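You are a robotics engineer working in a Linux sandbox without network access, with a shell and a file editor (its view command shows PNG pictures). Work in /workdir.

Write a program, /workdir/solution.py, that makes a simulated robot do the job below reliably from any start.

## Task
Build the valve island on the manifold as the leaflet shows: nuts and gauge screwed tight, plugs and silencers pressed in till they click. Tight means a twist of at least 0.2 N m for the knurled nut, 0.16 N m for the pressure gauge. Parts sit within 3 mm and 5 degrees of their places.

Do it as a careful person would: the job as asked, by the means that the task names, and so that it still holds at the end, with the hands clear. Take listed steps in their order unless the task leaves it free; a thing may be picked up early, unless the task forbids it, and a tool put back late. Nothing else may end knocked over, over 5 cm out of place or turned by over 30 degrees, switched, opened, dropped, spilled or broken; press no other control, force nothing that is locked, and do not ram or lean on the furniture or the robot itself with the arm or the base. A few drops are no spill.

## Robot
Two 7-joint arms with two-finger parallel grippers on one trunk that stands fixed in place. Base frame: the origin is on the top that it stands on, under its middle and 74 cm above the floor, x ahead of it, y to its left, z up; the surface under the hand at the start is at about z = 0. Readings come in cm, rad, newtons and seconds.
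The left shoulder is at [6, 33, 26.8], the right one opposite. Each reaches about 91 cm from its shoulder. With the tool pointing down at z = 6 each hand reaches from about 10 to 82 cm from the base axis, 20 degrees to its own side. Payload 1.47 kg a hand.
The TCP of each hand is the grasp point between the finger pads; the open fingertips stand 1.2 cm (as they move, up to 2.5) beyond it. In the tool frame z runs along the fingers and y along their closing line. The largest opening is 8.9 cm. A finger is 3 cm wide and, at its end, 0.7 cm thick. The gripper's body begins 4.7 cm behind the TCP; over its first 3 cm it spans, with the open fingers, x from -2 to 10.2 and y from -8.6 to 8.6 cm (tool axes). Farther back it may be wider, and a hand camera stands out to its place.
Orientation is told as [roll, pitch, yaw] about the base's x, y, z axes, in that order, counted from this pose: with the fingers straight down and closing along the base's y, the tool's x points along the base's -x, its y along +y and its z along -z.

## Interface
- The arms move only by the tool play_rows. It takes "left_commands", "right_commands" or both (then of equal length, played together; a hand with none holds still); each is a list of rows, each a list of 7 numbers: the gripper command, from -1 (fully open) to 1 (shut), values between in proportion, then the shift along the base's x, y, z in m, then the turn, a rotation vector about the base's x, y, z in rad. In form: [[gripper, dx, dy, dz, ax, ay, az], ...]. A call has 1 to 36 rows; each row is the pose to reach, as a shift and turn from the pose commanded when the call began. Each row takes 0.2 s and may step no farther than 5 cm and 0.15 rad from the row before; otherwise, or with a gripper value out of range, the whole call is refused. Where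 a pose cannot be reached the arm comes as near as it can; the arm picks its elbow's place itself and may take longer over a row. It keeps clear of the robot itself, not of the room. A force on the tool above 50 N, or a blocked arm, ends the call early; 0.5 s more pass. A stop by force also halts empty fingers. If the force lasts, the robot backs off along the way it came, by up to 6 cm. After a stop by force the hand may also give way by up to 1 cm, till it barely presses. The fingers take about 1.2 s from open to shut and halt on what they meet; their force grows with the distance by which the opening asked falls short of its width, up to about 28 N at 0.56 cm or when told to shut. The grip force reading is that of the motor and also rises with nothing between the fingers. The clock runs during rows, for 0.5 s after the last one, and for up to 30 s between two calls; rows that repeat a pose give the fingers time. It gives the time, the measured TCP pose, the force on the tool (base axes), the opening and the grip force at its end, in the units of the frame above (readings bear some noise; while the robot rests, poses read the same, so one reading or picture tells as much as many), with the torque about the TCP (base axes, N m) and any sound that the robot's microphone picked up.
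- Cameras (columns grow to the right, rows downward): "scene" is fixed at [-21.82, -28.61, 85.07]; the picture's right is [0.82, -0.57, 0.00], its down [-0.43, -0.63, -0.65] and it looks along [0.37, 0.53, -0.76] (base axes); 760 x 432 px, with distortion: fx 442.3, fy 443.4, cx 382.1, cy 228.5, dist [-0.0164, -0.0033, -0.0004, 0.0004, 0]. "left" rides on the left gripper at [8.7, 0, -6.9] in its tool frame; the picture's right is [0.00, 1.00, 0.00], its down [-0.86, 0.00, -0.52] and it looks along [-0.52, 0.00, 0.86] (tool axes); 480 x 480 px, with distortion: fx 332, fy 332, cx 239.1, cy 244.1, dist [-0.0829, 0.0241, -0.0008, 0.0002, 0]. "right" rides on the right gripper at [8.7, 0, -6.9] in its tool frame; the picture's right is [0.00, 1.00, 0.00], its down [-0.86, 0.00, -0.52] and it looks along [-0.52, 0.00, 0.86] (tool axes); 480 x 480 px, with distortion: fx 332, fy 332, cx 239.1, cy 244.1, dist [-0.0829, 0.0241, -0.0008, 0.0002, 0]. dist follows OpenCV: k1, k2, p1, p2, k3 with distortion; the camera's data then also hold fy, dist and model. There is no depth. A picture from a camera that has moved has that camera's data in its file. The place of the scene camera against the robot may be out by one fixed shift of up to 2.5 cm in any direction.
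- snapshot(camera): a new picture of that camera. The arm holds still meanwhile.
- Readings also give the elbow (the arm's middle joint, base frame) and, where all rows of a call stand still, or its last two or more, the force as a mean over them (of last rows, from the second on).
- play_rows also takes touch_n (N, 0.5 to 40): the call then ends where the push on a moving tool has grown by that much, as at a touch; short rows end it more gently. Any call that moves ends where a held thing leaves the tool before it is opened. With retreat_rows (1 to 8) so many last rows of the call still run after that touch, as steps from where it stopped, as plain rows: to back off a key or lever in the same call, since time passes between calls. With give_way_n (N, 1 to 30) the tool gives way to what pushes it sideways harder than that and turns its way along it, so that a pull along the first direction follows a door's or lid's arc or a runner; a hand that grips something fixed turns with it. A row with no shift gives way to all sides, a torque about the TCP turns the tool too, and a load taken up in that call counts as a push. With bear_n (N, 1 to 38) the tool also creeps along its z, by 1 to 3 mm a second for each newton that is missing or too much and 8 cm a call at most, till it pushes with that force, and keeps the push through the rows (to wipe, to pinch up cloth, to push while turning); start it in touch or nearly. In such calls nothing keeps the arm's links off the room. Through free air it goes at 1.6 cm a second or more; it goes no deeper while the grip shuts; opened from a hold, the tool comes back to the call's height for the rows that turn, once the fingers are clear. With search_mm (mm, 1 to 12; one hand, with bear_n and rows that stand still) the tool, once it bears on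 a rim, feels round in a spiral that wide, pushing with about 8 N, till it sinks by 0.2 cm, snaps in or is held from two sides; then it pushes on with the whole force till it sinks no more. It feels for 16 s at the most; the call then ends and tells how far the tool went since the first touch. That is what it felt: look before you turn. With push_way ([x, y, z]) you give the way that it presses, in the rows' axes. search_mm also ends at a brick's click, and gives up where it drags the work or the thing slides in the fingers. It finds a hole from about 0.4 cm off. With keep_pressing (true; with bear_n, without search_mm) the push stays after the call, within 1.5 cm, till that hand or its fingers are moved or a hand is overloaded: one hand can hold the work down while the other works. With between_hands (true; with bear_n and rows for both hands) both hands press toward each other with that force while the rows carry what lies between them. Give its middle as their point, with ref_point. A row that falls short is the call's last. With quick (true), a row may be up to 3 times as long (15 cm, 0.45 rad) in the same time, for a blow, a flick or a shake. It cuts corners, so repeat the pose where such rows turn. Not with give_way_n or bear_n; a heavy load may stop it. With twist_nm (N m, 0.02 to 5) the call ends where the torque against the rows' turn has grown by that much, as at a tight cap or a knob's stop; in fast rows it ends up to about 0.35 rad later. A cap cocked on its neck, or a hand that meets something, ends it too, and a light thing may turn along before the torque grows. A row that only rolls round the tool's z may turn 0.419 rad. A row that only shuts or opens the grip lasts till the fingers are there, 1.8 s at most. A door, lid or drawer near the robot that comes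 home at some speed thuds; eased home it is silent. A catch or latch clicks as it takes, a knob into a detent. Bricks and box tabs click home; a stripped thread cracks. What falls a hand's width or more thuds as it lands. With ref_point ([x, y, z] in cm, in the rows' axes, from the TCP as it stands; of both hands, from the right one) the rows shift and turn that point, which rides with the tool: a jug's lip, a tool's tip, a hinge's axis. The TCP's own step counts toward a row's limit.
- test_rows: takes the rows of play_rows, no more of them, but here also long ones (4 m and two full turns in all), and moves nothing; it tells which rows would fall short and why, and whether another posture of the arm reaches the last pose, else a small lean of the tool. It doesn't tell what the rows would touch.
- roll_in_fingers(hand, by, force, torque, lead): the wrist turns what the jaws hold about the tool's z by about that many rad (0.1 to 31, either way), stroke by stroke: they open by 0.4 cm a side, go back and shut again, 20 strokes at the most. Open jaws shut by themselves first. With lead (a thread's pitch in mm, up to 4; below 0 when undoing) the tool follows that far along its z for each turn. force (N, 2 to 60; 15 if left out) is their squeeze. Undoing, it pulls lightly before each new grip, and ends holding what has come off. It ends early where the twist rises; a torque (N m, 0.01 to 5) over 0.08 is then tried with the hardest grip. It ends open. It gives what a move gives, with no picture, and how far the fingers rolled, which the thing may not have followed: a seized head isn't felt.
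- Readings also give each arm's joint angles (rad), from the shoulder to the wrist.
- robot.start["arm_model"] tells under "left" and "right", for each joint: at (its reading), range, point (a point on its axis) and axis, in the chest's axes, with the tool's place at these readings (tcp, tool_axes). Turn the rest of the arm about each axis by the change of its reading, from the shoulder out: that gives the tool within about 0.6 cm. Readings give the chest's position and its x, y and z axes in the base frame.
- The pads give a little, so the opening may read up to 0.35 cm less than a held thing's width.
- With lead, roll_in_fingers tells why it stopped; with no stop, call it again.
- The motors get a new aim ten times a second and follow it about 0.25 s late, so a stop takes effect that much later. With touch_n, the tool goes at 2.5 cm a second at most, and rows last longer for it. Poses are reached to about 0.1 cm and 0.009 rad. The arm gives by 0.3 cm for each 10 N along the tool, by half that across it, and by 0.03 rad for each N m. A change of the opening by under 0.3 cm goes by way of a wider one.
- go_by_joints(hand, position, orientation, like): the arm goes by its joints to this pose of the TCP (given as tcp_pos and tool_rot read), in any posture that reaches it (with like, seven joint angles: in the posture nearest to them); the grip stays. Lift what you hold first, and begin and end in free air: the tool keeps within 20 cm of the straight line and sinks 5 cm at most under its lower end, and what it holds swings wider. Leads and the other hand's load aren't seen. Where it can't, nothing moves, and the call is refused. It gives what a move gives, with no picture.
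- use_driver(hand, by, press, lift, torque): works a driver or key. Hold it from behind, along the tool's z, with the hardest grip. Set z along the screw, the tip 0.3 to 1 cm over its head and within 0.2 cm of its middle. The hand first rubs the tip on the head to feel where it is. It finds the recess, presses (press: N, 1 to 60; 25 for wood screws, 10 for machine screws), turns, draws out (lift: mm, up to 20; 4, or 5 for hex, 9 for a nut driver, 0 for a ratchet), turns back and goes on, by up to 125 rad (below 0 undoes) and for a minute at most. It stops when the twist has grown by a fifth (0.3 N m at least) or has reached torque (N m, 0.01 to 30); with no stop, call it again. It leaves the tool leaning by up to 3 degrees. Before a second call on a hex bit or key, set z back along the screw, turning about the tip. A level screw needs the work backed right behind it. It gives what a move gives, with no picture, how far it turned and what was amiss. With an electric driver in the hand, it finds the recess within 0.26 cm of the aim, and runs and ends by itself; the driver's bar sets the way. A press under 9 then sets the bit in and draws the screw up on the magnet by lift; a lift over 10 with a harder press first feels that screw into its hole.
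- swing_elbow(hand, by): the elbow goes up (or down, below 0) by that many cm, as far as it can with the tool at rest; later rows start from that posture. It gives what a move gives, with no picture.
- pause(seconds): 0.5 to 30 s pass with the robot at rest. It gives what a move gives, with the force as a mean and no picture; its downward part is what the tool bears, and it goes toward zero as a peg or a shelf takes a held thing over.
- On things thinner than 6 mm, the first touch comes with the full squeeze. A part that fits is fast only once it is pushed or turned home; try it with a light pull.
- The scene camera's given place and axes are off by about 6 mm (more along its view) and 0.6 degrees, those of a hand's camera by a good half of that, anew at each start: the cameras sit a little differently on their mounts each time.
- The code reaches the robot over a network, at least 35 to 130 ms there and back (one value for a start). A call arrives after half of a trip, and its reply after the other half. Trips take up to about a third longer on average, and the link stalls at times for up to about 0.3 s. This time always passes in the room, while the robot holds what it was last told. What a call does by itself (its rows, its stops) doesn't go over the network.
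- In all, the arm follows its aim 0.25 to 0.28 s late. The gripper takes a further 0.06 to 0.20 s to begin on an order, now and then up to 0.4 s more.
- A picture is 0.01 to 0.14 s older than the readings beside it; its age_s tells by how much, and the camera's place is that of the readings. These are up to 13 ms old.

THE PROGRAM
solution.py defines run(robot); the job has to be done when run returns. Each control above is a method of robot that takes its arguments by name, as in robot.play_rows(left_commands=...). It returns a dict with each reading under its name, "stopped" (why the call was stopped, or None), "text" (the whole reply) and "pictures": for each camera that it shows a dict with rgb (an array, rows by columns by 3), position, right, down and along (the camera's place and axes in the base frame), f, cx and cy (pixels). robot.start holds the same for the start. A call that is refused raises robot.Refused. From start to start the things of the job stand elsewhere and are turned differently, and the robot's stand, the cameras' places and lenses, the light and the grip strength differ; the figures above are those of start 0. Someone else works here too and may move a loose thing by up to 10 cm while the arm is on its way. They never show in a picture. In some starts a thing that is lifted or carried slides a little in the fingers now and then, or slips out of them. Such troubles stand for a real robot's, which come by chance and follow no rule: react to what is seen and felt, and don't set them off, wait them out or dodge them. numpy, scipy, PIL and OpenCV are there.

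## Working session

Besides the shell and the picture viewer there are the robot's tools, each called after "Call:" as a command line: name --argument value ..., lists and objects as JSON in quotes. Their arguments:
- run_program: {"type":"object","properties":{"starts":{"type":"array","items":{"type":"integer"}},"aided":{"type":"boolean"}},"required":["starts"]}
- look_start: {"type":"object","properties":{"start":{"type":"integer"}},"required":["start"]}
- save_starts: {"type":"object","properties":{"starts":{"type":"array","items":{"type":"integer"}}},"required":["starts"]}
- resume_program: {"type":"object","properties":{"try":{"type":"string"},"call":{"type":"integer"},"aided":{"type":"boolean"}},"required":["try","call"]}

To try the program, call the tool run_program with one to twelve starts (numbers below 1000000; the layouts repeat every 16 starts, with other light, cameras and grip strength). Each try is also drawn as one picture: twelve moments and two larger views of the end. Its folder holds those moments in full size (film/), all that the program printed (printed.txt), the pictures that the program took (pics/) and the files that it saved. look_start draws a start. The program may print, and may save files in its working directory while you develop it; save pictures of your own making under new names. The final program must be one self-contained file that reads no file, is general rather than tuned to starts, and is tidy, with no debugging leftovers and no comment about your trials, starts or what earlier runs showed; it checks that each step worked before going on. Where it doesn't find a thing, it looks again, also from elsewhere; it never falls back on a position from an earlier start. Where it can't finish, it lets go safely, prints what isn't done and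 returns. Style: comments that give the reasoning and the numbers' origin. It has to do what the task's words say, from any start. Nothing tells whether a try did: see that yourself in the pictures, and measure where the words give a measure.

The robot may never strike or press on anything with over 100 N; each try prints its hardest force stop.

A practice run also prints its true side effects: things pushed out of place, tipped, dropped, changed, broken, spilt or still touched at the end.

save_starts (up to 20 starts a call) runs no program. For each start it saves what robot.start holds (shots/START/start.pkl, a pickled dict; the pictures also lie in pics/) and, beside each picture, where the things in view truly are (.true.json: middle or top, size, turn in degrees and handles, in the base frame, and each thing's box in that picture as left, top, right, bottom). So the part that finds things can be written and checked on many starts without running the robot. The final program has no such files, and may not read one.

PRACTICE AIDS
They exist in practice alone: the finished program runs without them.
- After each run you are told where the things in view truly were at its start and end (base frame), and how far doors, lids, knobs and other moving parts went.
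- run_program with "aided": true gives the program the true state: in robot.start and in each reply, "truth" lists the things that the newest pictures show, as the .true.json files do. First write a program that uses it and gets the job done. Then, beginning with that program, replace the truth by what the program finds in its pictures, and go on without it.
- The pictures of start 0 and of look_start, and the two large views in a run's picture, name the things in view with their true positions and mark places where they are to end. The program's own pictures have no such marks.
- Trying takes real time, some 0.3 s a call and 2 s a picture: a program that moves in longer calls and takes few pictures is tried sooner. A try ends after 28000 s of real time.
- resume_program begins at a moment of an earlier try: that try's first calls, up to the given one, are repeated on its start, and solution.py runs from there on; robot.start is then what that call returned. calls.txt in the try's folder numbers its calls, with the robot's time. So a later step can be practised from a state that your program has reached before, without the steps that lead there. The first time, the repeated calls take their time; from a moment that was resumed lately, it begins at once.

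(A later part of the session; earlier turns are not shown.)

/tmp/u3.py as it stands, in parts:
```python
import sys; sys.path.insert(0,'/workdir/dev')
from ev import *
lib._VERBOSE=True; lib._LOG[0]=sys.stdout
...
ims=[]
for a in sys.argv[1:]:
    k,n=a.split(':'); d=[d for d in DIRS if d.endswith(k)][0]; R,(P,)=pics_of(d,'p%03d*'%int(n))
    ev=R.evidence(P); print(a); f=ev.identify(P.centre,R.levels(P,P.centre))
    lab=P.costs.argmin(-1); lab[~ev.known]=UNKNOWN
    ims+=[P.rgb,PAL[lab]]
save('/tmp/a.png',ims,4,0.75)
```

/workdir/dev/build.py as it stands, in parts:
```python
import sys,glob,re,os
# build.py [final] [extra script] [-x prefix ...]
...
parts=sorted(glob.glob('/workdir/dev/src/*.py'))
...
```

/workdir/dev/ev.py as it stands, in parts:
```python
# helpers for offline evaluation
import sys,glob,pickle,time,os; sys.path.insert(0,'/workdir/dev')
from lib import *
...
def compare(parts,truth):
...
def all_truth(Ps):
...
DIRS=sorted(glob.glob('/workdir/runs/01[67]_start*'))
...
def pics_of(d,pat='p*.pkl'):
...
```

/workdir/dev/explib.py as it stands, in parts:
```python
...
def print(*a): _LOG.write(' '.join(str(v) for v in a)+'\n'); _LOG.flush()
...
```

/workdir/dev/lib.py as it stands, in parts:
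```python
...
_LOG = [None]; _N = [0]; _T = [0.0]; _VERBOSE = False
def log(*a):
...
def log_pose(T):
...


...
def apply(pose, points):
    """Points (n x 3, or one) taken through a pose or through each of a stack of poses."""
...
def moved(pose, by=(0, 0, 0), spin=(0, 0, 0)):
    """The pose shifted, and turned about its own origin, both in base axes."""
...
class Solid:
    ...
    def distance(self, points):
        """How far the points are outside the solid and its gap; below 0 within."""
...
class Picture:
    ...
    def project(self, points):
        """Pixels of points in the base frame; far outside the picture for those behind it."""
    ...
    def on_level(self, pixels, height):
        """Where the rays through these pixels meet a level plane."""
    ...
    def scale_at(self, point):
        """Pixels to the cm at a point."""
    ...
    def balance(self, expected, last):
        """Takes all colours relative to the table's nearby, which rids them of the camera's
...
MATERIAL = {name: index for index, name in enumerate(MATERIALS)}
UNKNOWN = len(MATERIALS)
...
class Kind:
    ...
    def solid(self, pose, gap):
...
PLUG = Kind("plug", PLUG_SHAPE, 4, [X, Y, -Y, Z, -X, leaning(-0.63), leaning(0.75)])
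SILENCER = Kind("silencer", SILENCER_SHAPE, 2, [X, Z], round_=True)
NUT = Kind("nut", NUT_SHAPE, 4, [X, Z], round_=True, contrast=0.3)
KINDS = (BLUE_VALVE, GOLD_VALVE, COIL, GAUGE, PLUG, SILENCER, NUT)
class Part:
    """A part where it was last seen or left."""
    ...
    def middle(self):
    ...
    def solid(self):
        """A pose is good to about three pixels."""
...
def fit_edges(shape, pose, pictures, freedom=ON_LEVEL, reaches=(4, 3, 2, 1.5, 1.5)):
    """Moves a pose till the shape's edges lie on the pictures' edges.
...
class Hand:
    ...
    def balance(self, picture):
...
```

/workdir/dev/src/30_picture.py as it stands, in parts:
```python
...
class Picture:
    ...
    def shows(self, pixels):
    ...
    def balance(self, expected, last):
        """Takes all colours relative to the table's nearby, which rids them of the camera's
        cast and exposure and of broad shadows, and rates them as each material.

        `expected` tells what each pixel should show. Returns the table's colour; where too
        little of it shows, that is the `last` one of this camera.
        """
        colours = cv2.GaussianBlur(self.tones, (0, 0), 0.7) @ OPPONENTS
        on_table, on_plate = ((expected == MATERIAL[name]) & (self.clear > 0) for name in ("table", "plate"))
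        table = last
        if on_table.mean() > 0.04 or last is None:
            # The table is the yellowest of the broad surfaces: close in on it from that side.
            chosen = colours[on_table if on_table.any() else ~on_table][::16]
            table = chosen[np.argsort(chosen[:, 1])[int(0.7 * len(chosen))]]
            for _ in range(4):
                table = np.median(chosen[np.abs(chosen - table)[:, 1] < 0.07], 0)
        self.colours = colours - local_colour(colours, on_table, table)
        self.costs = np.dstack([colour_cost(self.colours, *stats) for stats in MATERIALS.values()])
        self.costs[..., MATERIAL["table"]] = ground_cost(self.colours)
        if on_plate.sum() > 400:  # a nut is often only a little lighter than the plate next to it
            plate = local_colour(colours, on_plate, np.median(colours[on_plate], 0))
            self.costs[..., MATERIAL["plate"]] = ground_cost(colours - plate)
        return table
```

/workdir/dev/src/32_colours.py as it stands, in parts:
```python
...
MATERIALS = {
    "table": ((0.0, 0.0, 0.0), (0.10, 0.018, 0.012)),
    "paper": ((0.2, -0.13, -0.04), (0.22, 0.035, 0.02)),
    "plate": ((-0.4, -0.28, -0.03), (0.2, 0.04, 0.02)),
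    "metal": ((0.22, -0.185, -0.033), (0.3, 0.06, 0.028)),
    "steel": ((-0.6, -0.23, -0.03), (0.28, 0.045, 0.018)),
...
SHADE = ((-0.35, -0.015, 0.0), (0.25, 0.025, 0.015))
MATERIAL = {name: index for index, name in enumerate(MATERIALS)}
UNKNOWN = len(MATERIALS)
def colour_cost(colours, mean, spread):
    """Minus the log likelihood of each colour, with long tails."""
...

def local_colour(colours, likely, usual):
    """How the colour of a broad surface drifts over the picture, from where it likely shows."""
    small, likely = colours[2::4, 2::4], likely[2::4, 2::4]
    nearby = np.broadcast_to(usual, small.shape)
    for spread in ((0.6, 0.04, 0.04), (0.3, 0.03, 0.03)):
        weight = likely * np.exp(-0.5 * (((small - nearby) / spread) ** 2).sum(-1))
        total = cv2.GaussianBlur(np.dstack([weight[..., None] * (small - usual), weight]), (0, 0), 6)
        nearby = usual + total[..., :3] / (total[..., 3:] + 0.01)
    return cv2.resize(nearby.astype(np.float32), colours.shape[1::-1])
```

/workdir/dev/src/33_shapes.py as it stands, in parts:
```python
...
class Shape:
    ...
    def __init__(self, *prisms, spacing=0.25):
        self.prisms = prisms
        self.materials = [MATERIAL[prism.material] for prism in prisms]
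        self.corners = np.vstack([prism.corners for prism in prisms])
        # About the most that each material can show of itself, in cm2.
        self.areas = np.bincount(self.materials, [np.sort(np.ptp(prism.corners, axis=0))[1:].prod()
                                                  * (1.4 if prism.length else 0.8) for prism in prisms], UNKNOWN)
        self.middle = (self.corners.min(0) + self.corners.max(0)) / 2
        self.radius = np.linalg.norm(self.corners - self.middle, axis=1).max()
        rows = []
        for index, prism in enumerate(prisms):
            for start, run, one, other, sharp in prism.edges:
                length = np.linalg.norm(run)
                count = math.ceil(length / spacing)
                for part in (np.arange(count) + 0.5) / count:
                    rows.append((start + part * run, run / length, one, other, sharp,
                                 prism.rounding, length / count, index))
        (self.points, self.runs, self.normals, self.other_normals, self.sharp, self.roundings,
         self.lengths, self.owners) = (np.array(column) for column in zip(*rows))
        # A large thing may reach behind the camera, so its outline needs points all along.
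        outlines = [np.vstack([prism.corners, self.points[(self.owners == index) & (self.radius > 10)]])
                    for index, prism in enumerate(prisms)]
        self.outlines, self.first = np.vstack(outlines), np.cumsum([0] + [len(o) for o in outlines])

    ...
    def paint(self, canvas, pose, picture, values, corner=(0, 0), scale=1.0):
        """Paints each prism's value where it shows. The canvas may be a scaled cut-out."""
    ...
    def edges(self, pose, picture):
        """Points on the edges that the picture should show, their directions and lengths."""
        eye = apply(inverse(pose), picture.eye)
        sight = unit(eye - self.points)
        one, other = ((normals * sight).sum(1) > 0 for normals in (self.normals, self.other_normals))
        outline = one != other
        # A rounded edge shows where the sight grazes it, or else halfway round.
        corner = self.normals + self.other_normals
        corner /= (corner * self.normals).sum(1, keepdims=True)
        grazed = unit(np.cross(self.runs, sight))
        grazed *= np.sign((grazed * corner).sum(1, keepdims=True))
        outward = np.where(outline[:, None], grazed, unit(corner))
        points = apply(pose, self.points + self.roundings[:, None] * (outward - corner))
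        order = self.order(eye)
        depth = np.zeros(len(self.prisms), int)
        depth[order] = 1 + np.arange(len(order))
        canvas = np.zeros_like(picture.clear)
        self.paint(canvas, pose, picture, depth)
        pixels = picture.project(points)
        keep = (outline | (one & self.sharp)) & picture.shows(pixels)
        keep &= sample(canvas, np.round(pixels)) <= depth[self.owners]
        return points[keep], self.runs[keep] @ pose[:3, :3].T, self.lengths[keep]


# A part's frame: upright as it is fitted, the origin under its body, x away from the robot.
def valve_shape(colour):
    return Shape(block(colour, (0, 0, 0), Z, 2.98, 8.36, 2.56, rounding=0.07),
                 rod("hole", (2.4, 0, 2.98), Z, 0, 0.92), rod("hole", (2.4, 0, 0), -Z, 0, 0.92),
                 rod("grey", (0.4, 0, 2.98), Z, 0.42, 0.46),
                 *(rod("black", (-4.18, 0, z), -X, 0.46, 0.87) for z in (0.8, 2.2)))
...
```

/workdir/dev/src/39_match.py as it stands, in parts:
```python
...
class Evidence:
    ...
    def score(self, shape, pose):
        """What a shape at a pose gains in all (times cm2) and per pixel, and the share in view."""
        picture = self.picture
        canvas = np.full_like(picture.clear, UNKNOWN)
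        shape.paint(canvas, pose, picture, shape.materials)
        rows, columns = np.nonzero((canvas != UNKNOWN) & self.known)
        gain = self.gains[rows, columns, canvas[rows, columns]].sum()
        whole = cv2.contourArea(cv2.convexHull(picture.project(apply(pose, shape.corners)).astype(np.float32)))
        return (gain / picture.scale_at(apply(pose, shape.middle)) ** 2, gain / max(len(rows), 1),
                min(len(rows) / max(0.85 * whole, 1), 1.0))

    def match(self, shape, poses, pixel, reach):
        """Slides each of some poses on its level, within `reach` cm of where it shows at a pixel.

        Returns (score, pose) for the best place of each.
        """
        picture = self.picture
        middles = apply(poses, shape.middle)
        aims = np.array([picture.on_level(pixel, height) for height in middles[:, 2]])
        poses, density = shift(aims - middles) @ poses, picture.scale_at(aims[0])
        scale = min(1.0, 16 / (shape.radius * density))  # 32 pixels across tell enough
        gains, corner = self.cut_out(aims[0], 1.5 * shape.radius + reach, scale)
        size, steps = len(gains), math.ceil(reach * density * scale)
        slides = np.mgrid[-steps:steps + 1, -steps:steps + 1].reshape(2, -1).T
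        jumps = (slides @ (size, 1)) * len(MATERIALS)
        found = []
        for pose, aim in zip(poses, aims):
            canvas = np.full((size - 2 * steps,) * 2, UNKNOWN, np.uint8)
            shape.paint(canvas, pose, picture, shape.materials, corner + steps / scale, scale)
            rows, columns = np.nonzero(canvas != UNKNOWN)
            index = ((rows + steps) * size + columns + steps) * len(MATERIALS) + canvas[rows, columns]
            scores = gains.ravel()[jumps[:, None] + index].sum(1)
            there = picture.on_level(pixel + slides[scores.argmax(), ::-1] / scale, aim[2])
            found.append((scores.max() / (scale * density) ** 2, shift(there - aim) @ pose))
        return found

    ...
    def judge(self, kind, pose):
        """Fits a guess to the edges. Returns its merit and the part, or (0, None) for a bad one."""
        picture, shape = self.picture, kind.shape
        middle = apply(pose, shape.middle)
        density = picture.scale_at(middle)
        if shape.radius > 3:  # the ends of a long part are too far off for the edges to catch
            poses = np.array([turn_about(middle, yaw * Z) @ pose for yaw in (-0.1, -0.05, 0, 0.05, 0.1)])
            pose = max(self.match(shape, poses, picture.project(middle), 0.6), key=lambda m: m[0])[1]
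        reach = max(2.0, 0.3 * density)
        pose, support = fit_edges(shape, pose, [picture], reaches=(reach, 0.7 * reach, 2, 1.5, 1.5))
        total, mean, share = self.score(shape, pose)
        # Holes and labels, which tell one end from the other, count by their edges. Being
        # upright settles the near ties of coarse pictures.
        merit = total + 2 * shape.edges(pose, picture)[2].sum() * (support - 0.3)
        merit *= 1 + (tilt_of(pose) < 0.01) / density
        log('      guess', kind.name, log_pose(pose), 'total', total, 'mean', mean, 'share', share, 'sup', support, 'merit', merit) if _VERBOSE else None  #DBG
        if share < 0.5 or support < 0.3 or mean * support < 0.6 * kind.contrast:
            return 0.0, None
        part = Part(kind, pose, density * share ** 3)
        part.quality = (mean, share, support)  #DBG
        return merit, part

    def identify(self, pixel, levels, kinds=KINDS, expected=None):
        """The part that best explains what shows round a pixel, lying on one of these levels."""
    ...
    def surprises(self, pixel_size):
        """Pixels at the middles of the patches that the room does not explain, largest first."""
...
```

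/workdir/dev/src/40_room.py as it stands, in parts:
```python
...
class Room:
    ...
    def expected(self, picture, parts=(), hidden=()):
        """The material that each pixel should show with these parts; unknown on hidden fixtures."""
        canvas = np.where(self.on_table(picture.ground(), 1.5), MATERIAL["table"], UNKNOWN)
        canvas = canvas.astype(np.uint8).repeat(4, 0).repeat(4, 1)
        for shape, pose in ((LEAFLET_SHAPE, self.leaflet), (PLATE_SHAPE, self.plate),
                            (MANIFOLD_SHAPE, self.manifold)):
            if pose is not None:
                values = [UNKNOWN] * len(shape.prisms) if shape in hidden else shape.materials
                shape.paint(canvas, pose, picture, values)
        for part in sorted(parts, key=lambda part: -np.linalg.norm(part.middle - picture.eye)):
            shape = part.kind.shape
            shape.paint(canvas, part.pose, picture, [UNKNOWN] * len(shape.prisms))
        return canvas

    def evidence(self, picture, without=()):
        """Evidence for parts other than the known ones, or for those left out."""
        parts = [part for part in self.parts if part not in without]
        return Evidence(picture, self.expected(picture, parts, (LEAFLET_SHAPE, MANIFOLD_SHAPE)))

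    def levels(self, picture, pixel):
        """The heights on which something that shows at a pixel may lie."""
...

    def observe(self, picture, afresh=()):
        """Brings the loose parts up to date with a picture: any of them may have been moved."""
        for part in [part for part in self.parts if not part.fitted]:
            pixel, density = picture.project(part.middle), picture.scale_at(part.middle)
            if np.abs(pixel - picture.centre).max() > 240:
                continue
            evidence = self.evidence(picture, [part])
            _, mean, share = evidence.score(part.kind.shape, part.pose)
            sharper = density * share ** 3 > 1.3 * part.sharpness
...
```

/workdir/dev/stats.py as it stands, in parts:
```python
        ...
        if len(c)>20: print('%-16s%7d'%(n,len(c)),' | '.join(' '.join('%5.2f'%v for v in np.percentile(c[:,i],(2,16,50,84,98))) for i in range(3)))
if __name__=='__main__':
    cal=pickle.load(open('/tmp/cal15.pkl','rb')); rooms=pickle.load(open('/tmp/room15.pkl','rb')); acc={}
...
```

View /tmp/a.png

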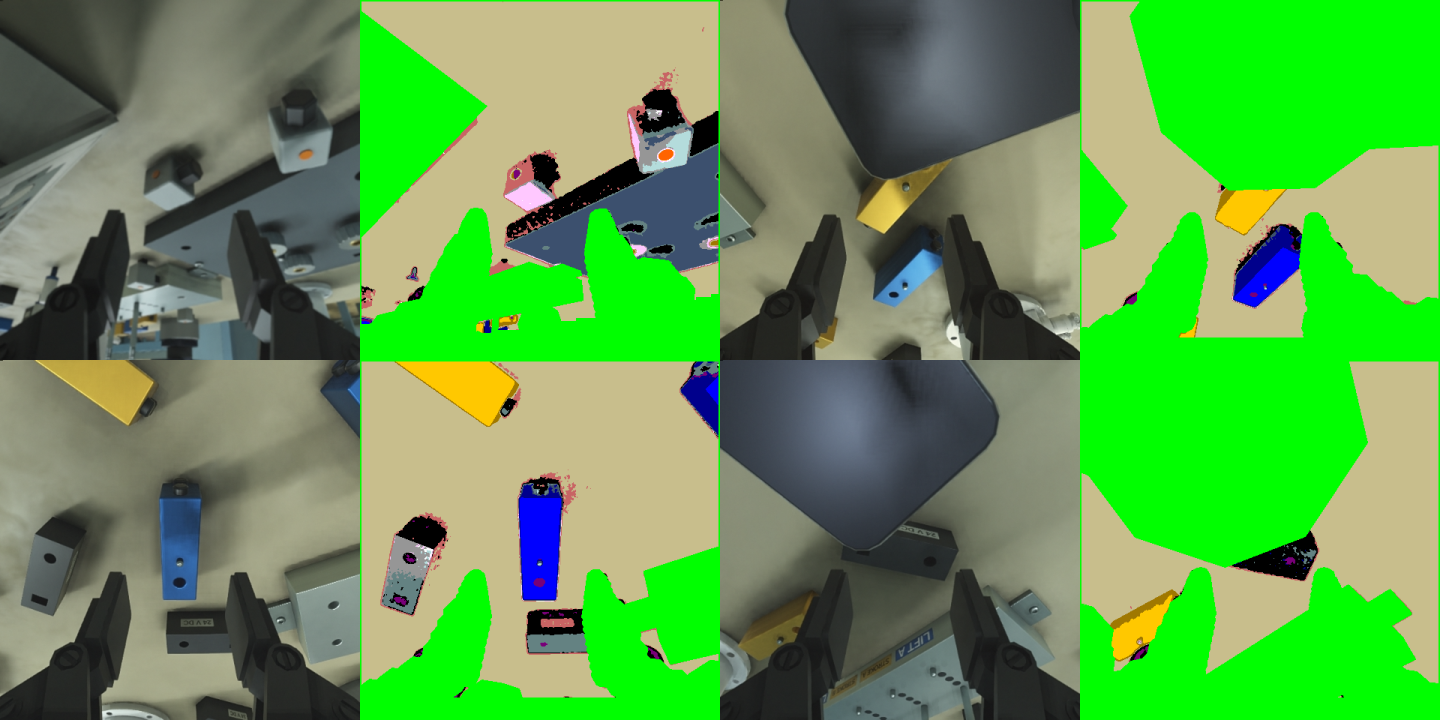

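```bash
cd /workdir && python - <<'EOF'
p='dev/src/39_match.py'; s=open(p).read()
old=s[s.index("        canvas = np.full_like(picture.clear, UNKNOWN)\n        shape.paint(canvas, pose, picture, shape.materials)"):s.index("    def match(")]
new='''        canvas = np.zeros_like(picture.clear)
        shape.paint(canvas, pose, picture, 1 + np.arange(len(shape.prisms)))
        rows, columns = np.nonzero((canvas > 0) & self.known)
        prisms = canvas[rows, columns] - 1
        gains = self.gains[rows, columns, shape.materials[prisms]]
        density = picture.scale_at(apply(pose, shape.middle))
        # Small marks tell one end from the other, so they count more once they show sharply.
        marks = (gains - self.gains[rows, columns, shape.materials[0]]) @ shape.marks[prisms]
        whole = cv2.contourArea(cv2.convexHull(picture.project(apply(pose, shape.corners)).astype(np.float32)))
        return ((gains.sum() + np.clip(density / 4 - 1, 0, 3) * marks) / density ** 2,
                gains.sum() / max(len(rows), 1), min(len(rows) / max(0.85 * whole, 1), 1.0))

'''
s=s.replace(old,new)
s=s.replace('''        # Holes and labels, which tell one end from the other, count by their edges. Being
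        # upright settles the near ties of coarse pictures.
        merit = total + 2 * shape.edges(pose, picture)[2].sum() * (support - 0.3)
''','''        # Being upright settles the near ties of coarse pictures.
        merit = total + 2 * shape.edges(pose, picture)[2].sum() * (support - 0.22)
''')
s=s.replace("            return 0.0, None\n        part = Part","            return merit, None\n        part = Part")
s=s.replace("Returns its merit and the part, or (0, None) for a bad one.","Returns its merit, and the part if it is good enough.")
open(p,'w').write(s)
p='dev/src/33_shapes.py'; s=open(p).read()
s=s.replace("self.materials = [MATERIAL[prism.material] for prism in prisms]","""self.materials = np.array([MATERIAL[prism.material] for prism in prisms])
        self.marks = np.array([not prism.length and np.ptp(prism.corners, axis=0).max() < 1.5
                               for prism in prisms])""")
open(p,'w').write(s)

p='dev/src/40_room.py'; s=open(p).read()
old=s[s.index("        for part in sorted(parts, key=lambda part: -np.linalg"):s.index("    def evidence(")]
new='''        for part in parts:  # with a rim of 3 pixels for its blur and the error of its pose
            cover = np.zeros_like(canvas)
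            part.kind.shape.paint(cover, part.pose, picture, [1] * len(part.kind.shape.prisms))
            canvas[cv2.dilate(cover, np.ones((7, 7))) > 0] = UNKNOWN
        return canvas

'''
s=s.replace(old,new)
old=s[s.index("    def observe("):]
new='''    def fits_in(self, part, without=None):
        """Whether a part would lie clear of the fixed things and the other parts."""
        inner = part.middle + 0.6 * (apply(part.pose, part.kind.shape.corners) - part.middle)
        solids = [solid for solid in self.solids([without]) if solid.half[2] < 50]
        return all((solid.distance(inner) + solid.gap).min() > 0 for solid in solids)

    def observe(self, picture, afresh=()):
        """Brings the loose parts up to date with a picture: any of them may have been moved."""
        for part in [part for part in self.parts if not part.fitted]:
            pixel, density = picture.project(part.middle), picture.scale_at(part.middle)
            if np.abs(pixel - picture.centre).max() > 240:
                continue
            evidence = self.evidence(picture, [part])
            _, mean, share = evidence.score(part.kind.shape, part.pose)
            doubtful = mean < part.kind.contrast
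            if share > 0.6 and (part in afresh or doubtful or density * share ** 3 > 1.3 * part.sharpness):
                found = evidence.identify(pixel, self.levels(picture, pixel), expected=part)
                if found is not None and found.kind is part.kind and self.fits_in(found, part):
                    part.pose, part.sharpness = found.pose, found.sharpness
                    part.quality = found.quality  #DBG
                elif doubtful or found is not None and found.sharpness > part.sharpness:
                    log('   gone', part.kind.name, part.middle, mean, share, found and found.kind.name)  #DBG
                    self.parts.remove(part)

        tried, evidence = [], self.evidence(picture)
        size = 1 / picture.scale_at(picture.on_level(picture.centre, 2.0))
        while len(tried) < 30:
            pixel = next((pixel for pixel in evidence.surprises(size)
                          if all(np.linalg.norm(pixel - other) * size > 1.0 for other in tried)), None)
            if pixel is None:
                break
            tried.append(pixel)
            found = evidence.identify(pixel, self.levels(picture, pixel))
            if found is not None and self.fits_in(found):
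                log('   new', found.kind.name, found.middle, log_pose(found.pose)[-22:], np.array(found.quality), found.sharpness)  #DBG
                self.parts.append(found)
                evidence = self.evidence(picture)


'''
s=s.replace(old,new); open(p,'w').write(s)
EOF
python dev/build.py lib; cat > /tmp/u10.py <<'EOF'
import sys; sys.path.insert(0,'/workdir/dev')
from ev import *
from multiprocessing import Pool
import io
def work(d):
    cv2.setNumThreads(1); lib._LOG[0]=io.StringIO(); t=time.time()
    R,Ps=pics_of(d,'p*over*,p*cal*'); last={}
    Ps=[P for P in Ps if 'over' in P.f][:9]+[P for P in Ps if 'cal' in P.f]
    for P in Ps:
        log('pic',os.path.basename(P.f)); last[P.hand]=P.balance(R.expected(P,R.parts),last.get(P.hand)); R.observe(P)
    open('/tmp/obs%s.txt'%d[-2:],'w').write(lib._LOG[0].getvalue()); pickle.dump([(KINDS.index(p.kind),p.pose,p.sharpness) for p in R.parts],open(d+'/parts.pkl','wb'))
    c=[x for x in compare(R.parts,all_truth(Ps)) if not (x.startswith('extra') and x.split()[1] in('silencer','gauge') and x.endswith('t0'))]
    return '%s %.0fs %s %s'%(d[-2:],time.time()-t,[sum(p.kind is k for p in R.parts) for k in KINDS],c)
if __name__=='__main__': print('\n'.join(Pool(2).map(work,[d for d in DIRS if len(sys.argv)<2 or d[-2:] in sys.argv],1)))
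EOF
export OMP_NUM_THREADS=1 OPENBLAS_NUM_THREADS=1; time python /tmp/u10.py
```

```text
/workdir/dev/lib.py 1556 lines
28 21s [2, 1, 4, 1, 4, 2, 0] ['MISS gold valve [25.0, 18.6, 1.8]', 'MISS nut [36.0, -39.2, 2.8]', 'MISS nut [27.2, -41.1, 2.8]', 'MISS nut [27.2, -46.5, 2.8]', 'MISS nut [33.6, -51.7, 2.8]']
29 25s [2, 2, 4, 1, 4, 2, 0] ['MISS nut [37.3, -2.1, 2.8]', 'MISS nut [28.2, -5.0, 2.8]', 'MISS nut [38.4, -10.5, 2.8]', 'MISS nut [31.2, -10.4, 2.8]']
30 24s [2, 2, 4, 1, 4, 2, 0] ['MISS nut [28.0, -6.3, 2.8]', 'MISS nut [39.3, -8.7, 2.8]', 'MISS nut [38.8, -13.4, 2.8]', 'MISS nut [32.5, -12.2, 2.8]']
31 21s [2, 2, 3, 1, 6, 0, 0] ['BAD coil as plug e[ 0.22 -0.91  0.19] dyaw 10 tilt 0/0', 'MISS nut [24.4, -50.4, 2.8]', 'MISS nut [33.7, -49.0, 2.8]', 'MISS nut [34.7, -57.4, 2.8]', 'MISS nut [24.3, -55.9, 2.8]', 'MISS silencer [5.7, -56.4, 2.3]', 'extra gauge [ 41.27 -41.79   2.1 ] t90', 'extra plug [35.33 20.51  1.73] t90']
32 18s [2, 1, 3, 1, 4, 2, 0] ['MISS gold valve [13.2, 71.2, 1.8]', 'BAD coil as coil e[-0.05 -0.1  -0.02] dyaw -180 tilt 0/0', 'MISS coil [28.0, 65.0, 1.4]', 'MISS nut [26.2, -1.6, 2.8]', 'MISS nut [19.1, -5.4, 2.8]', 'MISS nut [21.7, -10.3, 2.8]', 'MISS nut [28.4, -10.9, 2.8]']
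33 19s [2, 1, 4, 1, 2, 2, 0] ['MISS gold valve [29.4, 32.8, 1.8]', 'MISS nut [35.7, -49.9, 2.8]', 'MISS nut [24.2, -53.5, 2.8]', 'MISS nut [29.6, -55.1, 2.8]', 'MISS nut [35.3, -55.6, 2.8]', 'MISS plug [41.1, -63.2, 1.6]']
34 10s [2, 2, 4, 0, 2, 1, 0] ['BAD coil as coil e[ 0.03  0.03 -0.02] dyaw -0 tilt 180/0', 'MISS nut [34.7, -49.4, 2.8]', 'MISS nut [28.3, -49.7, 2.8]', 'MISS plug [13.3, -48.6, 1.6]', 'MISS nut [27.4, -57.4, 2.8]', 'MISS plug [17.7, -68.9, 1.6]', 'MISS nut [23.2, -49.9, 2.8]', 'MISS gauge [53.1, -51.3, 2.0]']
35 20s [2, 2, 4, 1, 4, 2, 0] ['MISS nut [37.0, -1.1, 2.8]', 'MISS nut [39.7, -9.8, 2.8]', 'MISS nut [31.7, -3.9, 2.8]', 'MISS nut [34.6, -14.1, 2.8]']
36 20s [2, 2, 4, 0, 4, 2, 0] ['BAD coil as coil e[ 0.09 -0.24 -0.02] dyaw 1 tilt 180/0', 'MISS nut [24.3, -47.5, 2.8]', 'MISS nut [28.7, -50.2, 2.8]', 'MISS nut [24.3, -60.2, 2.8]', 'MISS nut [23.4, -54.7, 2.8]']
37 24s [2, 2, 4, 1, 4, 2, 0] ['MISS nut [37.7, -2.2, 2.8]', 'MISS nut [36.6, -6.7, 2.8]', 'MISS nut [31.9, -6.2, 2.8]', 'MISS nut [35.6, -15.8, 2.8]']
38 18s [2, 2, 4, 0, 4, 2, 0] ['MISS nut [24.2, -37.1, 2.8]', 'MISS nut [33.8, -42.8, 2.8]', 'MISS nut [30.4, -48.2, 2.8]', 'MISS nut [27.8, -42.6, 2.8]']
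39 21s [2, 2, 4, 1, 4, 2, 0] ['MISS nut [24.2, -35.7, 2.8]', 'MISS nut [24.2, -46.8, 2.8]', 'MISS nut [29.5, -43.7, 2.8]', 'MISS nut [35.8, -49.1, 2.8]', 'extra gauge [ 16.28 -29.91   2.1 ] t90']
40 15s [2, 2, 4, 1, 3, 2, 0] ['MISS nut [31.9, -42.0, 2.8]', 'MISS nut [33.6, -47.4, 2.8]', 'BAD plug as plug e[-0.3  -0.51 -0.01] dyaw -84 tilt 0/0', 'MISS nut [26.1, -47.6, 2.8]', 'MISS nut [26.5, -52.6, 2.8]']
41 15s [2, 2, 4, 1, 2, 1, 0] ['MISS nut [20.1, -36.3, 2.8]', 'MISS plug [11.1, -52.9, 1.6]', 'MISS nut [28.3, -38.9, 2.8]', 'MISS nut [19.8, -45.8, 2.8]', 'MISS plug [10.3, -46.7, 1.6]', 'MISS nut [28.1, -46.5, 2.8]']
42 19s [2, 2, 4, 1, 4, 2, 0] ['MISS nut [29.6, -22.0, 2.8]', 'MISS nut [21.0, -22.3, 2.8]', 'MISS nut [21.5, -30.5, 2.8]', 'MISS nut [26.1, -35.5, 2.8]']
43 14s [2, 2, 4, 1, 3, 2, 0] ['BAD blue valve as blue valve e[ 0.12 -0.41 -0.1 ] dyaw 180 tilt 0/0', 'BAD coil as coil e[ 0.01 -0.01 -0.02] dyaw -0 tilt 180/0', 'MISS nut [35.7, -44.4, 2.8]', 'MISS nut [29.0, -46.8, 2.8]', 'MISS nut [32.4, -52.5, 2.8]', 'MISS nut [24.3, -57.1, 2.8]', 'MISS plug [16.9, -49.7, 1.6]']
real	2m35.810s
user	4m35.228s
sys	0m2.020s
```

```bash
cd /workdir && python - <<'EOF'
p='dev/src/40_room.py'; s=open(p).read()
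s=s.replace('''        solids = [solid for solid in self.solids([without]) if solid.half[2] < 50]
        return all((solid.distance(inner) + solid.gap).min() > 0 for solid in solids)
''','''        inner[:, 2] = part.middle[2]
        return all((solid.distance(inner) + solid.gap).min() > 0 for solid in self.solids([without])
                   if solid.half[2] < 50)
''')
open(p,'w').write(s)
EOF
python dev/build.py lib; grep -E "gold|pic|gone" /tmp/obs28.txt | cut -c8-150; grep -E "gold|gone" /tmp/obs33.txt | cut -c8-150;  grep -E "coil|gone|pic|plug" /tmp/obs31.txt | cut -c8-150 | head -30
```

```text
/workdir/dev/lib.py 1557 lines
pic p000_over.pkl
   new gold valve [40.75  6.86  1.7 ] .  ] yaw 91.4 tilt 0.0 [3.11 1.   0.8 ] 6.55
   new gold valve [24.81 18.51  1.7 ]   ] yaw 101.3 tilt 0.0 [2.99 0.62 0.74] 1.54
pic p001_over.pkl
pic p002_over.pkl
pic p003_over.pkl
pic p004_over.pkl
pic p005_over.pkl
pic p006_cal.pkl
pic p007_cal.pkl
pic p008_cal.pkl
pic p009_cal.pkl
   gone gold valve [24.94 18.6   1.7 ] 0.63 0.84 None
pic p010_cal.pkl
pic p011_cal.pkl
   new gold valve [30.87 23.56  1.7 ] 0.  ] yaw 2.1 tilt 0.0 [3.27 1.   0.94] 6.57
   new gold valve [29.42 32.8   1.7 ] .  ] yaw 53.0 tilt 0.0 [3.1  1.   0.97] 6.69
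   gone gold valve [29.42 32.8   1.7 ] -0.95 1.00 None
pic p000_over.pkl
   new coil [47.81  5.49  1.38]   ] yaw 129.6 tilt 0.0 [1.74 1.   0.91] 6.76
   new coil [16.33  3.09  1.38]   ] yaw 125.4 tilt 0.0 [2.5  1.   0.95] 6.76
   new plug [ 45.62 -58.6    1.59] 0.  ] yaw 8.3 tilt 0.0 [3.24 1.   0.87] 6.70
   new plug [36.62 16.89  1.59]   ] yaw -61.5 tilt 0.0 [3.08 1.   0.33] 6.81
   new plug [ 18.82 -34.38   1.59] .  ] yaw 64.8 tilt 0.0 [2.74 1.   0.7 ] 6.73
   new plug [ 40.3  -32.16   1.59]   ] yaw 143.8 tilt 0.0 [2.46 1.   0.72] 6.74
   new plug [ 33.69 -29.24   1.59]   ] yaw -70.8 tilt 0.0 [2.28 1.   0.74] 6.74
pic p001_over.pkl
   new plug [35.33 20.51  1.73] 2 ] yaw 21.6 tilt 90.0 [2.26 1.   0.36] 6.78
pic p002_over.pkl
   new coil [52.55 17.1   1.38] .  ] yaw 97.8 tilt 0.0 [2.34 1.   0.87] 6.59
pic p003_over.pkl
pic p004_over.pkl
pic p005_over.pkl
pic p006_over.pkl
pic p007_over.pkl
pic p008_over.pkl
pic p013_cal.pkl
pic p014_cal.pkl
pic p015_cal.pkl
pic p016_cal.pkl
pic p017_cal.pkl
pic p018_cal.pkl
```

```bash
cd /workdir && grep -B1 "gone gold" /tmp/obs33.txt | cut -c8-60; rm -f /tmp/a.png; sed -i 's/print(a); f=ev.identify(P.centre,R.levels(P,P.centre))/print(a); f=ev.identify(P.centre,R.levels(P,P.centre)) if "-n" not in os.environ.get("O","") else 0/' /tmp/u3.py; O=-n python /tmp/u3.py 28:9 31:0 33:$(grep -B1 "gone gold" /tmp/obs33.txt | head -1 | sed 's/.*pic p\([0-9]*\).*/\1/') 31:2 >/dev/null
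```

```text
pic p007_over.pkl
   gone gold valve [29.42 32.8   1.7 ] -0.95 1.00 Non
```

View /tmp/a.png

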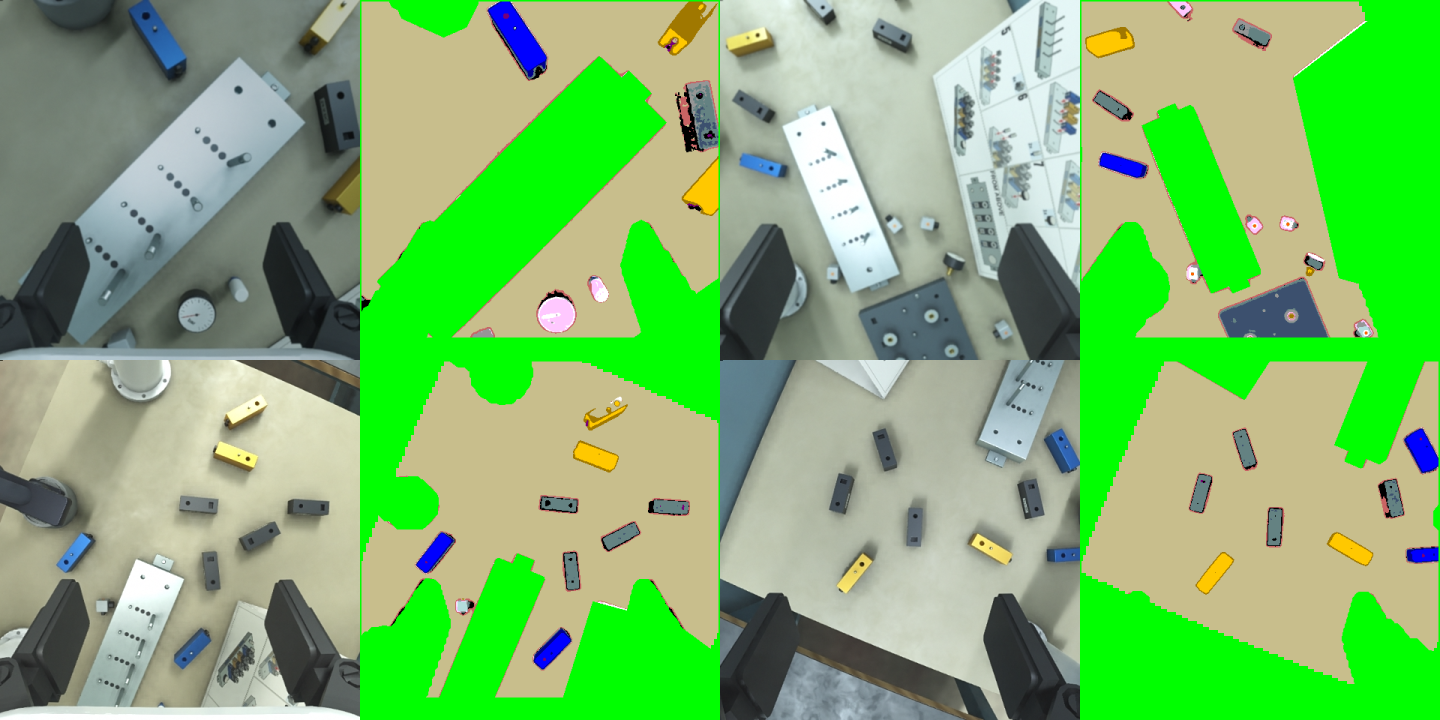

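```bash
cd /workdir && python - <<'EOF'
p='dev/src/32_colours.py'; s=open(p).read()
s=s.replace("MATERIAL = {name","""# Glossy parts turn pale where they mirror a lamp.
GLARE = {"gold": ((0.3, 0.15, 0.02), (0.15, 0.15, 0.05)), "black": ((0.0, -0.17, -0.04), (0.2, 0.04, 0.015))}
MATERIAL = {name""",1)
s=s.replace('''def local_colour(''','''def material_cost(colours, name):
    cost = colour_cost(colours, *MATERIALS[name])
    return np.minimum(cost, colour_cost(colours, *GLARE[name]) + 2) if name in GLARE else cost


def local_colour(''')
open(p,'w').write(s)
p='dev/src/30_picture.py'; s=open(p).read()
s=s.replace("[colour_cost(self.colours, *stats) for stats in MATERIALS.values()]","[material_cost(self.colours, name) for name in MATERIALS]"); open(p,'w').write(s)
p='dev/src/39_match.py'; s=open(p).read()
s=s.replace("share < 0.5 or support < 0.3 or","share < 0.5 or support < 0.38 or")
s=s.replace("Part(kind, pose, density * share ** 3)","Part(kind, pose, density * share ** 3 * min(support / 0.6, 1) ** 2)")
open(p,'w').write(s)
p='dev/src/40_room.py'; s=open(p).read()
s=s.replace('''            doubtful = mean < part.kind.contrast
''','''            doubtful = (share > 0.6 and mean < part.kind.contrast
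                        and fit_edges(part.kind.shape, part.pose, [picture])[1] < 0.45)
''')
open(p,'w').write(s)
p='/tmp/u10.py'; s=open(p).read()
s=s.replace("compare(R.parts,all_truth(Ps))","compare(R.parts,[t for t in all_truth(Ps) if any(np.abs(P.project(t['centre'])-P.centre).max()<215 and P.shows(P.project([t['centre']]))[0] for P in Ps)])")
open(p,'w').write(s)
EOF
python dev/build.py lib; export OMP_NUM_THREADS=1 OPENBLAS_NUM_THREADS=1; time python /tmp/u10.py
```

```text
/workdir/dev/lib.py 1565 lines
28 18s [2, 2, 4, 1, 4, 2, 4] []
29 19s [2, 2, 4, 1, 4, 2, 4] []
30 21s [2, 2, 4, 1, 4, 2, 4] []
31 20s [2, 2, 4, 1, 4, 0, 3] ['extra gauge [ 41.27 -41.79   2.1 ] t90']
32 18s [2, 1, 3, 1, 4, 2, 4] ['BAD coil as coil e[-0.05 -0.1  -0.02] dyaw -180 tilt 0/0', 'extra blue valve [ 6.78 51.95  1.7 ] t0']
33 23s [2, 2, 4, 1, 2, 2, 3] []
34 11s [2, 2, 4, 0, 2, 1, 3] ['BAD coil as coil e[ 0.03  0.03 -0.02] dyaw -0 tilt 180/0']
35 17s [2, 2, 4, 1, 4, 2, 4] []
36 21s [2, 2, 4, 0, 4, 2, 4] ['BAD coil as coil e[ 0.09 -0.24 -0.02] dyaw 1 tilt 180/0', 'extra nut [ 24.29 -60.23   2.8 ] t0']
37 20s [2, 2, 4, 1, 4, 2, 4] []
38 18s [2, 2, 4, 0, 4, 2, 4] []
39 17s [2, 2, 4, 1, 4, 2, 4] ['extra gauge [ 16.28 -29.91   2.1 ] t90']
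40 19s [2, 2, 4, 1, 3, 2, 3] []
41 13s [2, 2, 4, 1, 2, 1, 4] []
42 17s [2, 2, 4, 1, 4, 2, 4] []
43 16s [2, 2, 4, 1, 3, 2, 3] ['BAD blue valve as blue valve e[ 0.12 -0.41 -0.1 ] dyaw 180 tilt 0/0', 'BAD coil as coil e[ 0.01 -0.01 -0.02] dyaw -0 tilt 180/0']
real	2m24.741s
user	4m18.977s
sys	0m1.587s
```

```bash
cd /workdir; cp /tmp/u2.py /tmp/u3.py /tmp/u10.py dev/; sed -i 's|merit \*= 1 + (tilt_of(pose) < 0.01) / density|merit *= 1 + 1.5 * (tilt_of(pose) < 0.01) / density|' dev/src/39_match.py; for k in 39 41 42; do grep -B3 -A2 "refused" runs/017_start$k/log.txt | cut -c1-170; grep -i -n "refus" runs/017_start$k/calls.txt | cut -c1-300; done; head -c 600 runs/017_start39/calls.txt; grep -h " go dq" runs/01[67]*/log.txt | awk '{if ($5>0.2) print}' | cut -c1-150 | head -20
```

```text
  95.4    picture 17 right nut
  96.7      r go dq 0.06 [27.0, -46.15, 10.34] err [-0.    0.02 -0.06] F [-0.1, -0.3, -0.1] Tz -0.01 op 4.99 0.10 q3,7 0.06 -2.24  
  96.7    picture 18 right nut
  96.7 no view nut [ 24.2 -35.7   2.8] the right arm was refused its way: it found no way there; nothing moved
  99.2      r go dq 0.03 [30.69, -31.43, 10.58] err [ 0.03  0.05 -0.05] F [1.2, -1.1, 0.3] Tz 0.01 op 4.99 0.10 q3,7 -0.03 -2.28  
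  99.2    picture 19 right silencer
  61.8    picture 13 right plug
  63.3      r go dq 0.03 [27.46, -46.5, 11.5] err [0.01 0.01 0.01] F [0.3, -0.5, 0.7] Tz -0.04 op 5.01 0.10 q3,7 0.03 2.56  
  63.3    picture 14 right nut
  63.3 no view nut [ 19.8 -45.8   2.8] the right arm was refused its way: it found no way there; nothing moved
  65.7      r go dq 0.02 [37.54, -37.5, 10.28] err [-0.01  0.05 -0.01] F [0.1, 0.0, 0.2] Tz -0.04 op 5.01 0.10 q3,7 0.00 1.67  
  65.7    picture 15 right other
  73.4    picture 14 right nut
  76.6      r go dq 0.03 [37.32, -26.94, 8.89] err [ 0.01 -0.02 -0.03] F [0.1, 0.8, -0.3] Tz -0.04 op 4.99 0.00 q3,7 0.03 2.03  
  76.6    picture 15 right plug
  76.6 no view nut [ 21.  -22.3   2.8] the right arm was refused its way: it found no way there; nothing moved
  79.0      r go dq 0.02 [29.45, -22.55, 11.01] err [-0.   -0.05 -0.02] F [-0.4, 0.1, 0.2] Tz 0.01 op 4.99 0.10 q3,7 -0.02 2.00  
  79.0    picture 16 right nut
1 2.0 s play_rows
2 4.0 s play_rows
3 6.4 s go_by_joints
4 8.7 s go_by_joints
5 10.9 s go_by_joints
6 13.1 s go_by_joints
7 15.4 s go_by_joints
8 15.5 s snapshot
9 22.0 s go_by_joints
10 22.1 s snapshot
11 25.1 s go_by_joints
12 27.9 s go_by_joints
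13 28.0 s snapshot
14 31.1 s go_by_joints
15 33.5 s go_by_joints
16 33.6 s snapshot
17 35.6 s go_by_joints
18 35.7 s snapshot
19 38.3 s go_by_joints
20 38.4 s snapshot
21 41.9 s go_by_joints
22 42.0 s snapshot
23 46.6 s go_by_joints
24 46.6 s snapshot
25 49.4 s go_by_joints
26 49.5 s snapshot
27 52.1 s go_by_joints
28 54.5 s go_by_joints
29 57.8 s g  77.6      r go dq 0.24 [44.84, -7.55, 9.87] err [-0.01 -0.01  0.05] F [-0.9, -0.1, 0.1] Tz 0.01 op 5.01 0.10 q3,7 0.24 1.69  
  79.0      r go dq 0.21 [37.6, -7.53, 9.19] err [0.02 0.   0.07] F [0.3, 0.1, -0.9] Tz -0.02 op 5.01 0.10 q3,7 0.21 1.71  
 102.0      l go dq 0.27 [44.03, 16.87, 9.91] err [0.05 0.   0.02] F [0.7, -0.3, 0.4] Tz -0.01 op 5.02 0.00 q3,7 -0.27 -0.39  
  92.9      r go dq 0.22 [34.02, -66.19, 11.07] err [-0.04  0.02 -0.01] F [-0.6, 0.4, 0.0] Tz -0.02 op 4.98 0.00 q3,7 -0.22 2.65  
  89.8      r go dq 0.26 [16.23, -1.2, 9.74] err [ 0.02  0.01 -0.02] F [0.3, -0.1, -0.3] Tz 0.01 op 5.01 0.00 q3,7 0.26 0.05  
  22.0      r go dq 2.32 [24.2, -48.15, 39.49] err [-0.03  0.04  0.03] F [0.3, 0.3, 0.1] Tz 0.02 op 8.89 0.10 q3,7 0.15 2.35  
  18.7      r go dq 2.33 [24.11, -48.17, 39.29] err [-0.03 -0.01 -0.06] F [0.2, -1.1, 0.1] Tz 0.02 op 8.88 0.10 q3,7 0.15 2.34  
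```

```bash
cd /workdir && cat dev/e12.py | cut -c1-260 | head -70; cat dev/fake.py | cut -c1-220
```

```text
def run(robot):
    x=Y(robot); pi=math.pi; h='right'
    x.g[h]=-1; x.rel(h,(0,0,8),n=2)
    def top(p,z,name):
        R=rpy(0,0,pi); x.grip(h); x.go(h,[p[0],p[1],20],R); x.move(h,[p[0],p[1],z+1.0],R,step=2); x.rel(h,(0,0,-2),n=8,touch_n=3,tag='TOP '+name); x.rel(h,(0,0,8),n=3)
    def curve(p,yaw,w,name):
        R=rpy(0,0,yaw); x.grip(h,w+1.2); x.go(h,[p[0],p[1],20],R); x.move(h,np.array(p)+[0,0,1],R,step=2); x.move(h,p,R); x.grip(h)
        for k in range(22):
            L=x.rel(h,rv=(0,0,-0.05),hold=2,tag=name); print('    ',L[h+'_joint angles'])
            if 'crack' in L['text']: break
        x.grip(h,w+1.2); x.rel(h,(0,0,12),n=4)
    top((23.4,6.8),12.7,'nut'); top((21,-11),8.2,'gauge')
    curve([23.4,6.8,11.5],pi+0.7,2.6,'NUT'); curve([21,-11,5.7],pi/2+0.7,4.2,'GAUGE')
# a kinematic stand-in for the robot: no physics, blank pictures. For checking plans offline.
import pickle,numpy as np,copy
class Refused(Exception): pass
class Fake:
    Refused=Refused
    def __init__(s,lib,start):
        s.l=lib; s.start=start; s.r={k:v for k,v in start.items()}; s.K={n:lib.Kinematics(start,n) for n in('left','right')}; s.r['stopped']=None; s.r['text']=''
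    def _set(s,h,q,T):
        s.r=dict(s.r); s.r[h+'_joint angles']=list(q); s.r[h+'_tcp_pos']=T[:3,3].copy(); s.r[h+'_tool_rot']=s.l.Rotation.from_matrix((T@s.l.FINGERS_DOWN)[:3,:3]).as_euler('xyz'); s.r['time']+=1
    def go_by_joints(s,hand,position,orientation,like):
        s._set(hand,np.array(like),s.l.tool_pose(position,*orientation)); return s.r
    def play_rows(s,**k):
        for h in('left','right'):
            if h+'_commands' in k:
                row=np.array(k[h+'_commands'][-1]); T=s.l.moved(s.l.tool_pose(s.r[h+'_tcp_pos'],*s.r[h+'_tool_rot']),row[1:4]*100,row[4:])
                q,v=s.K[h].solve(T[None],seed=np.array(s.r[h+'_joint angles'])); s._set(h,q[0],T); s.r[h+'_opening']=(1-row[0])/2*8.9
        return s.r
    def snapshot(s,camera): return {'pictures':s.start['pictures']}
```

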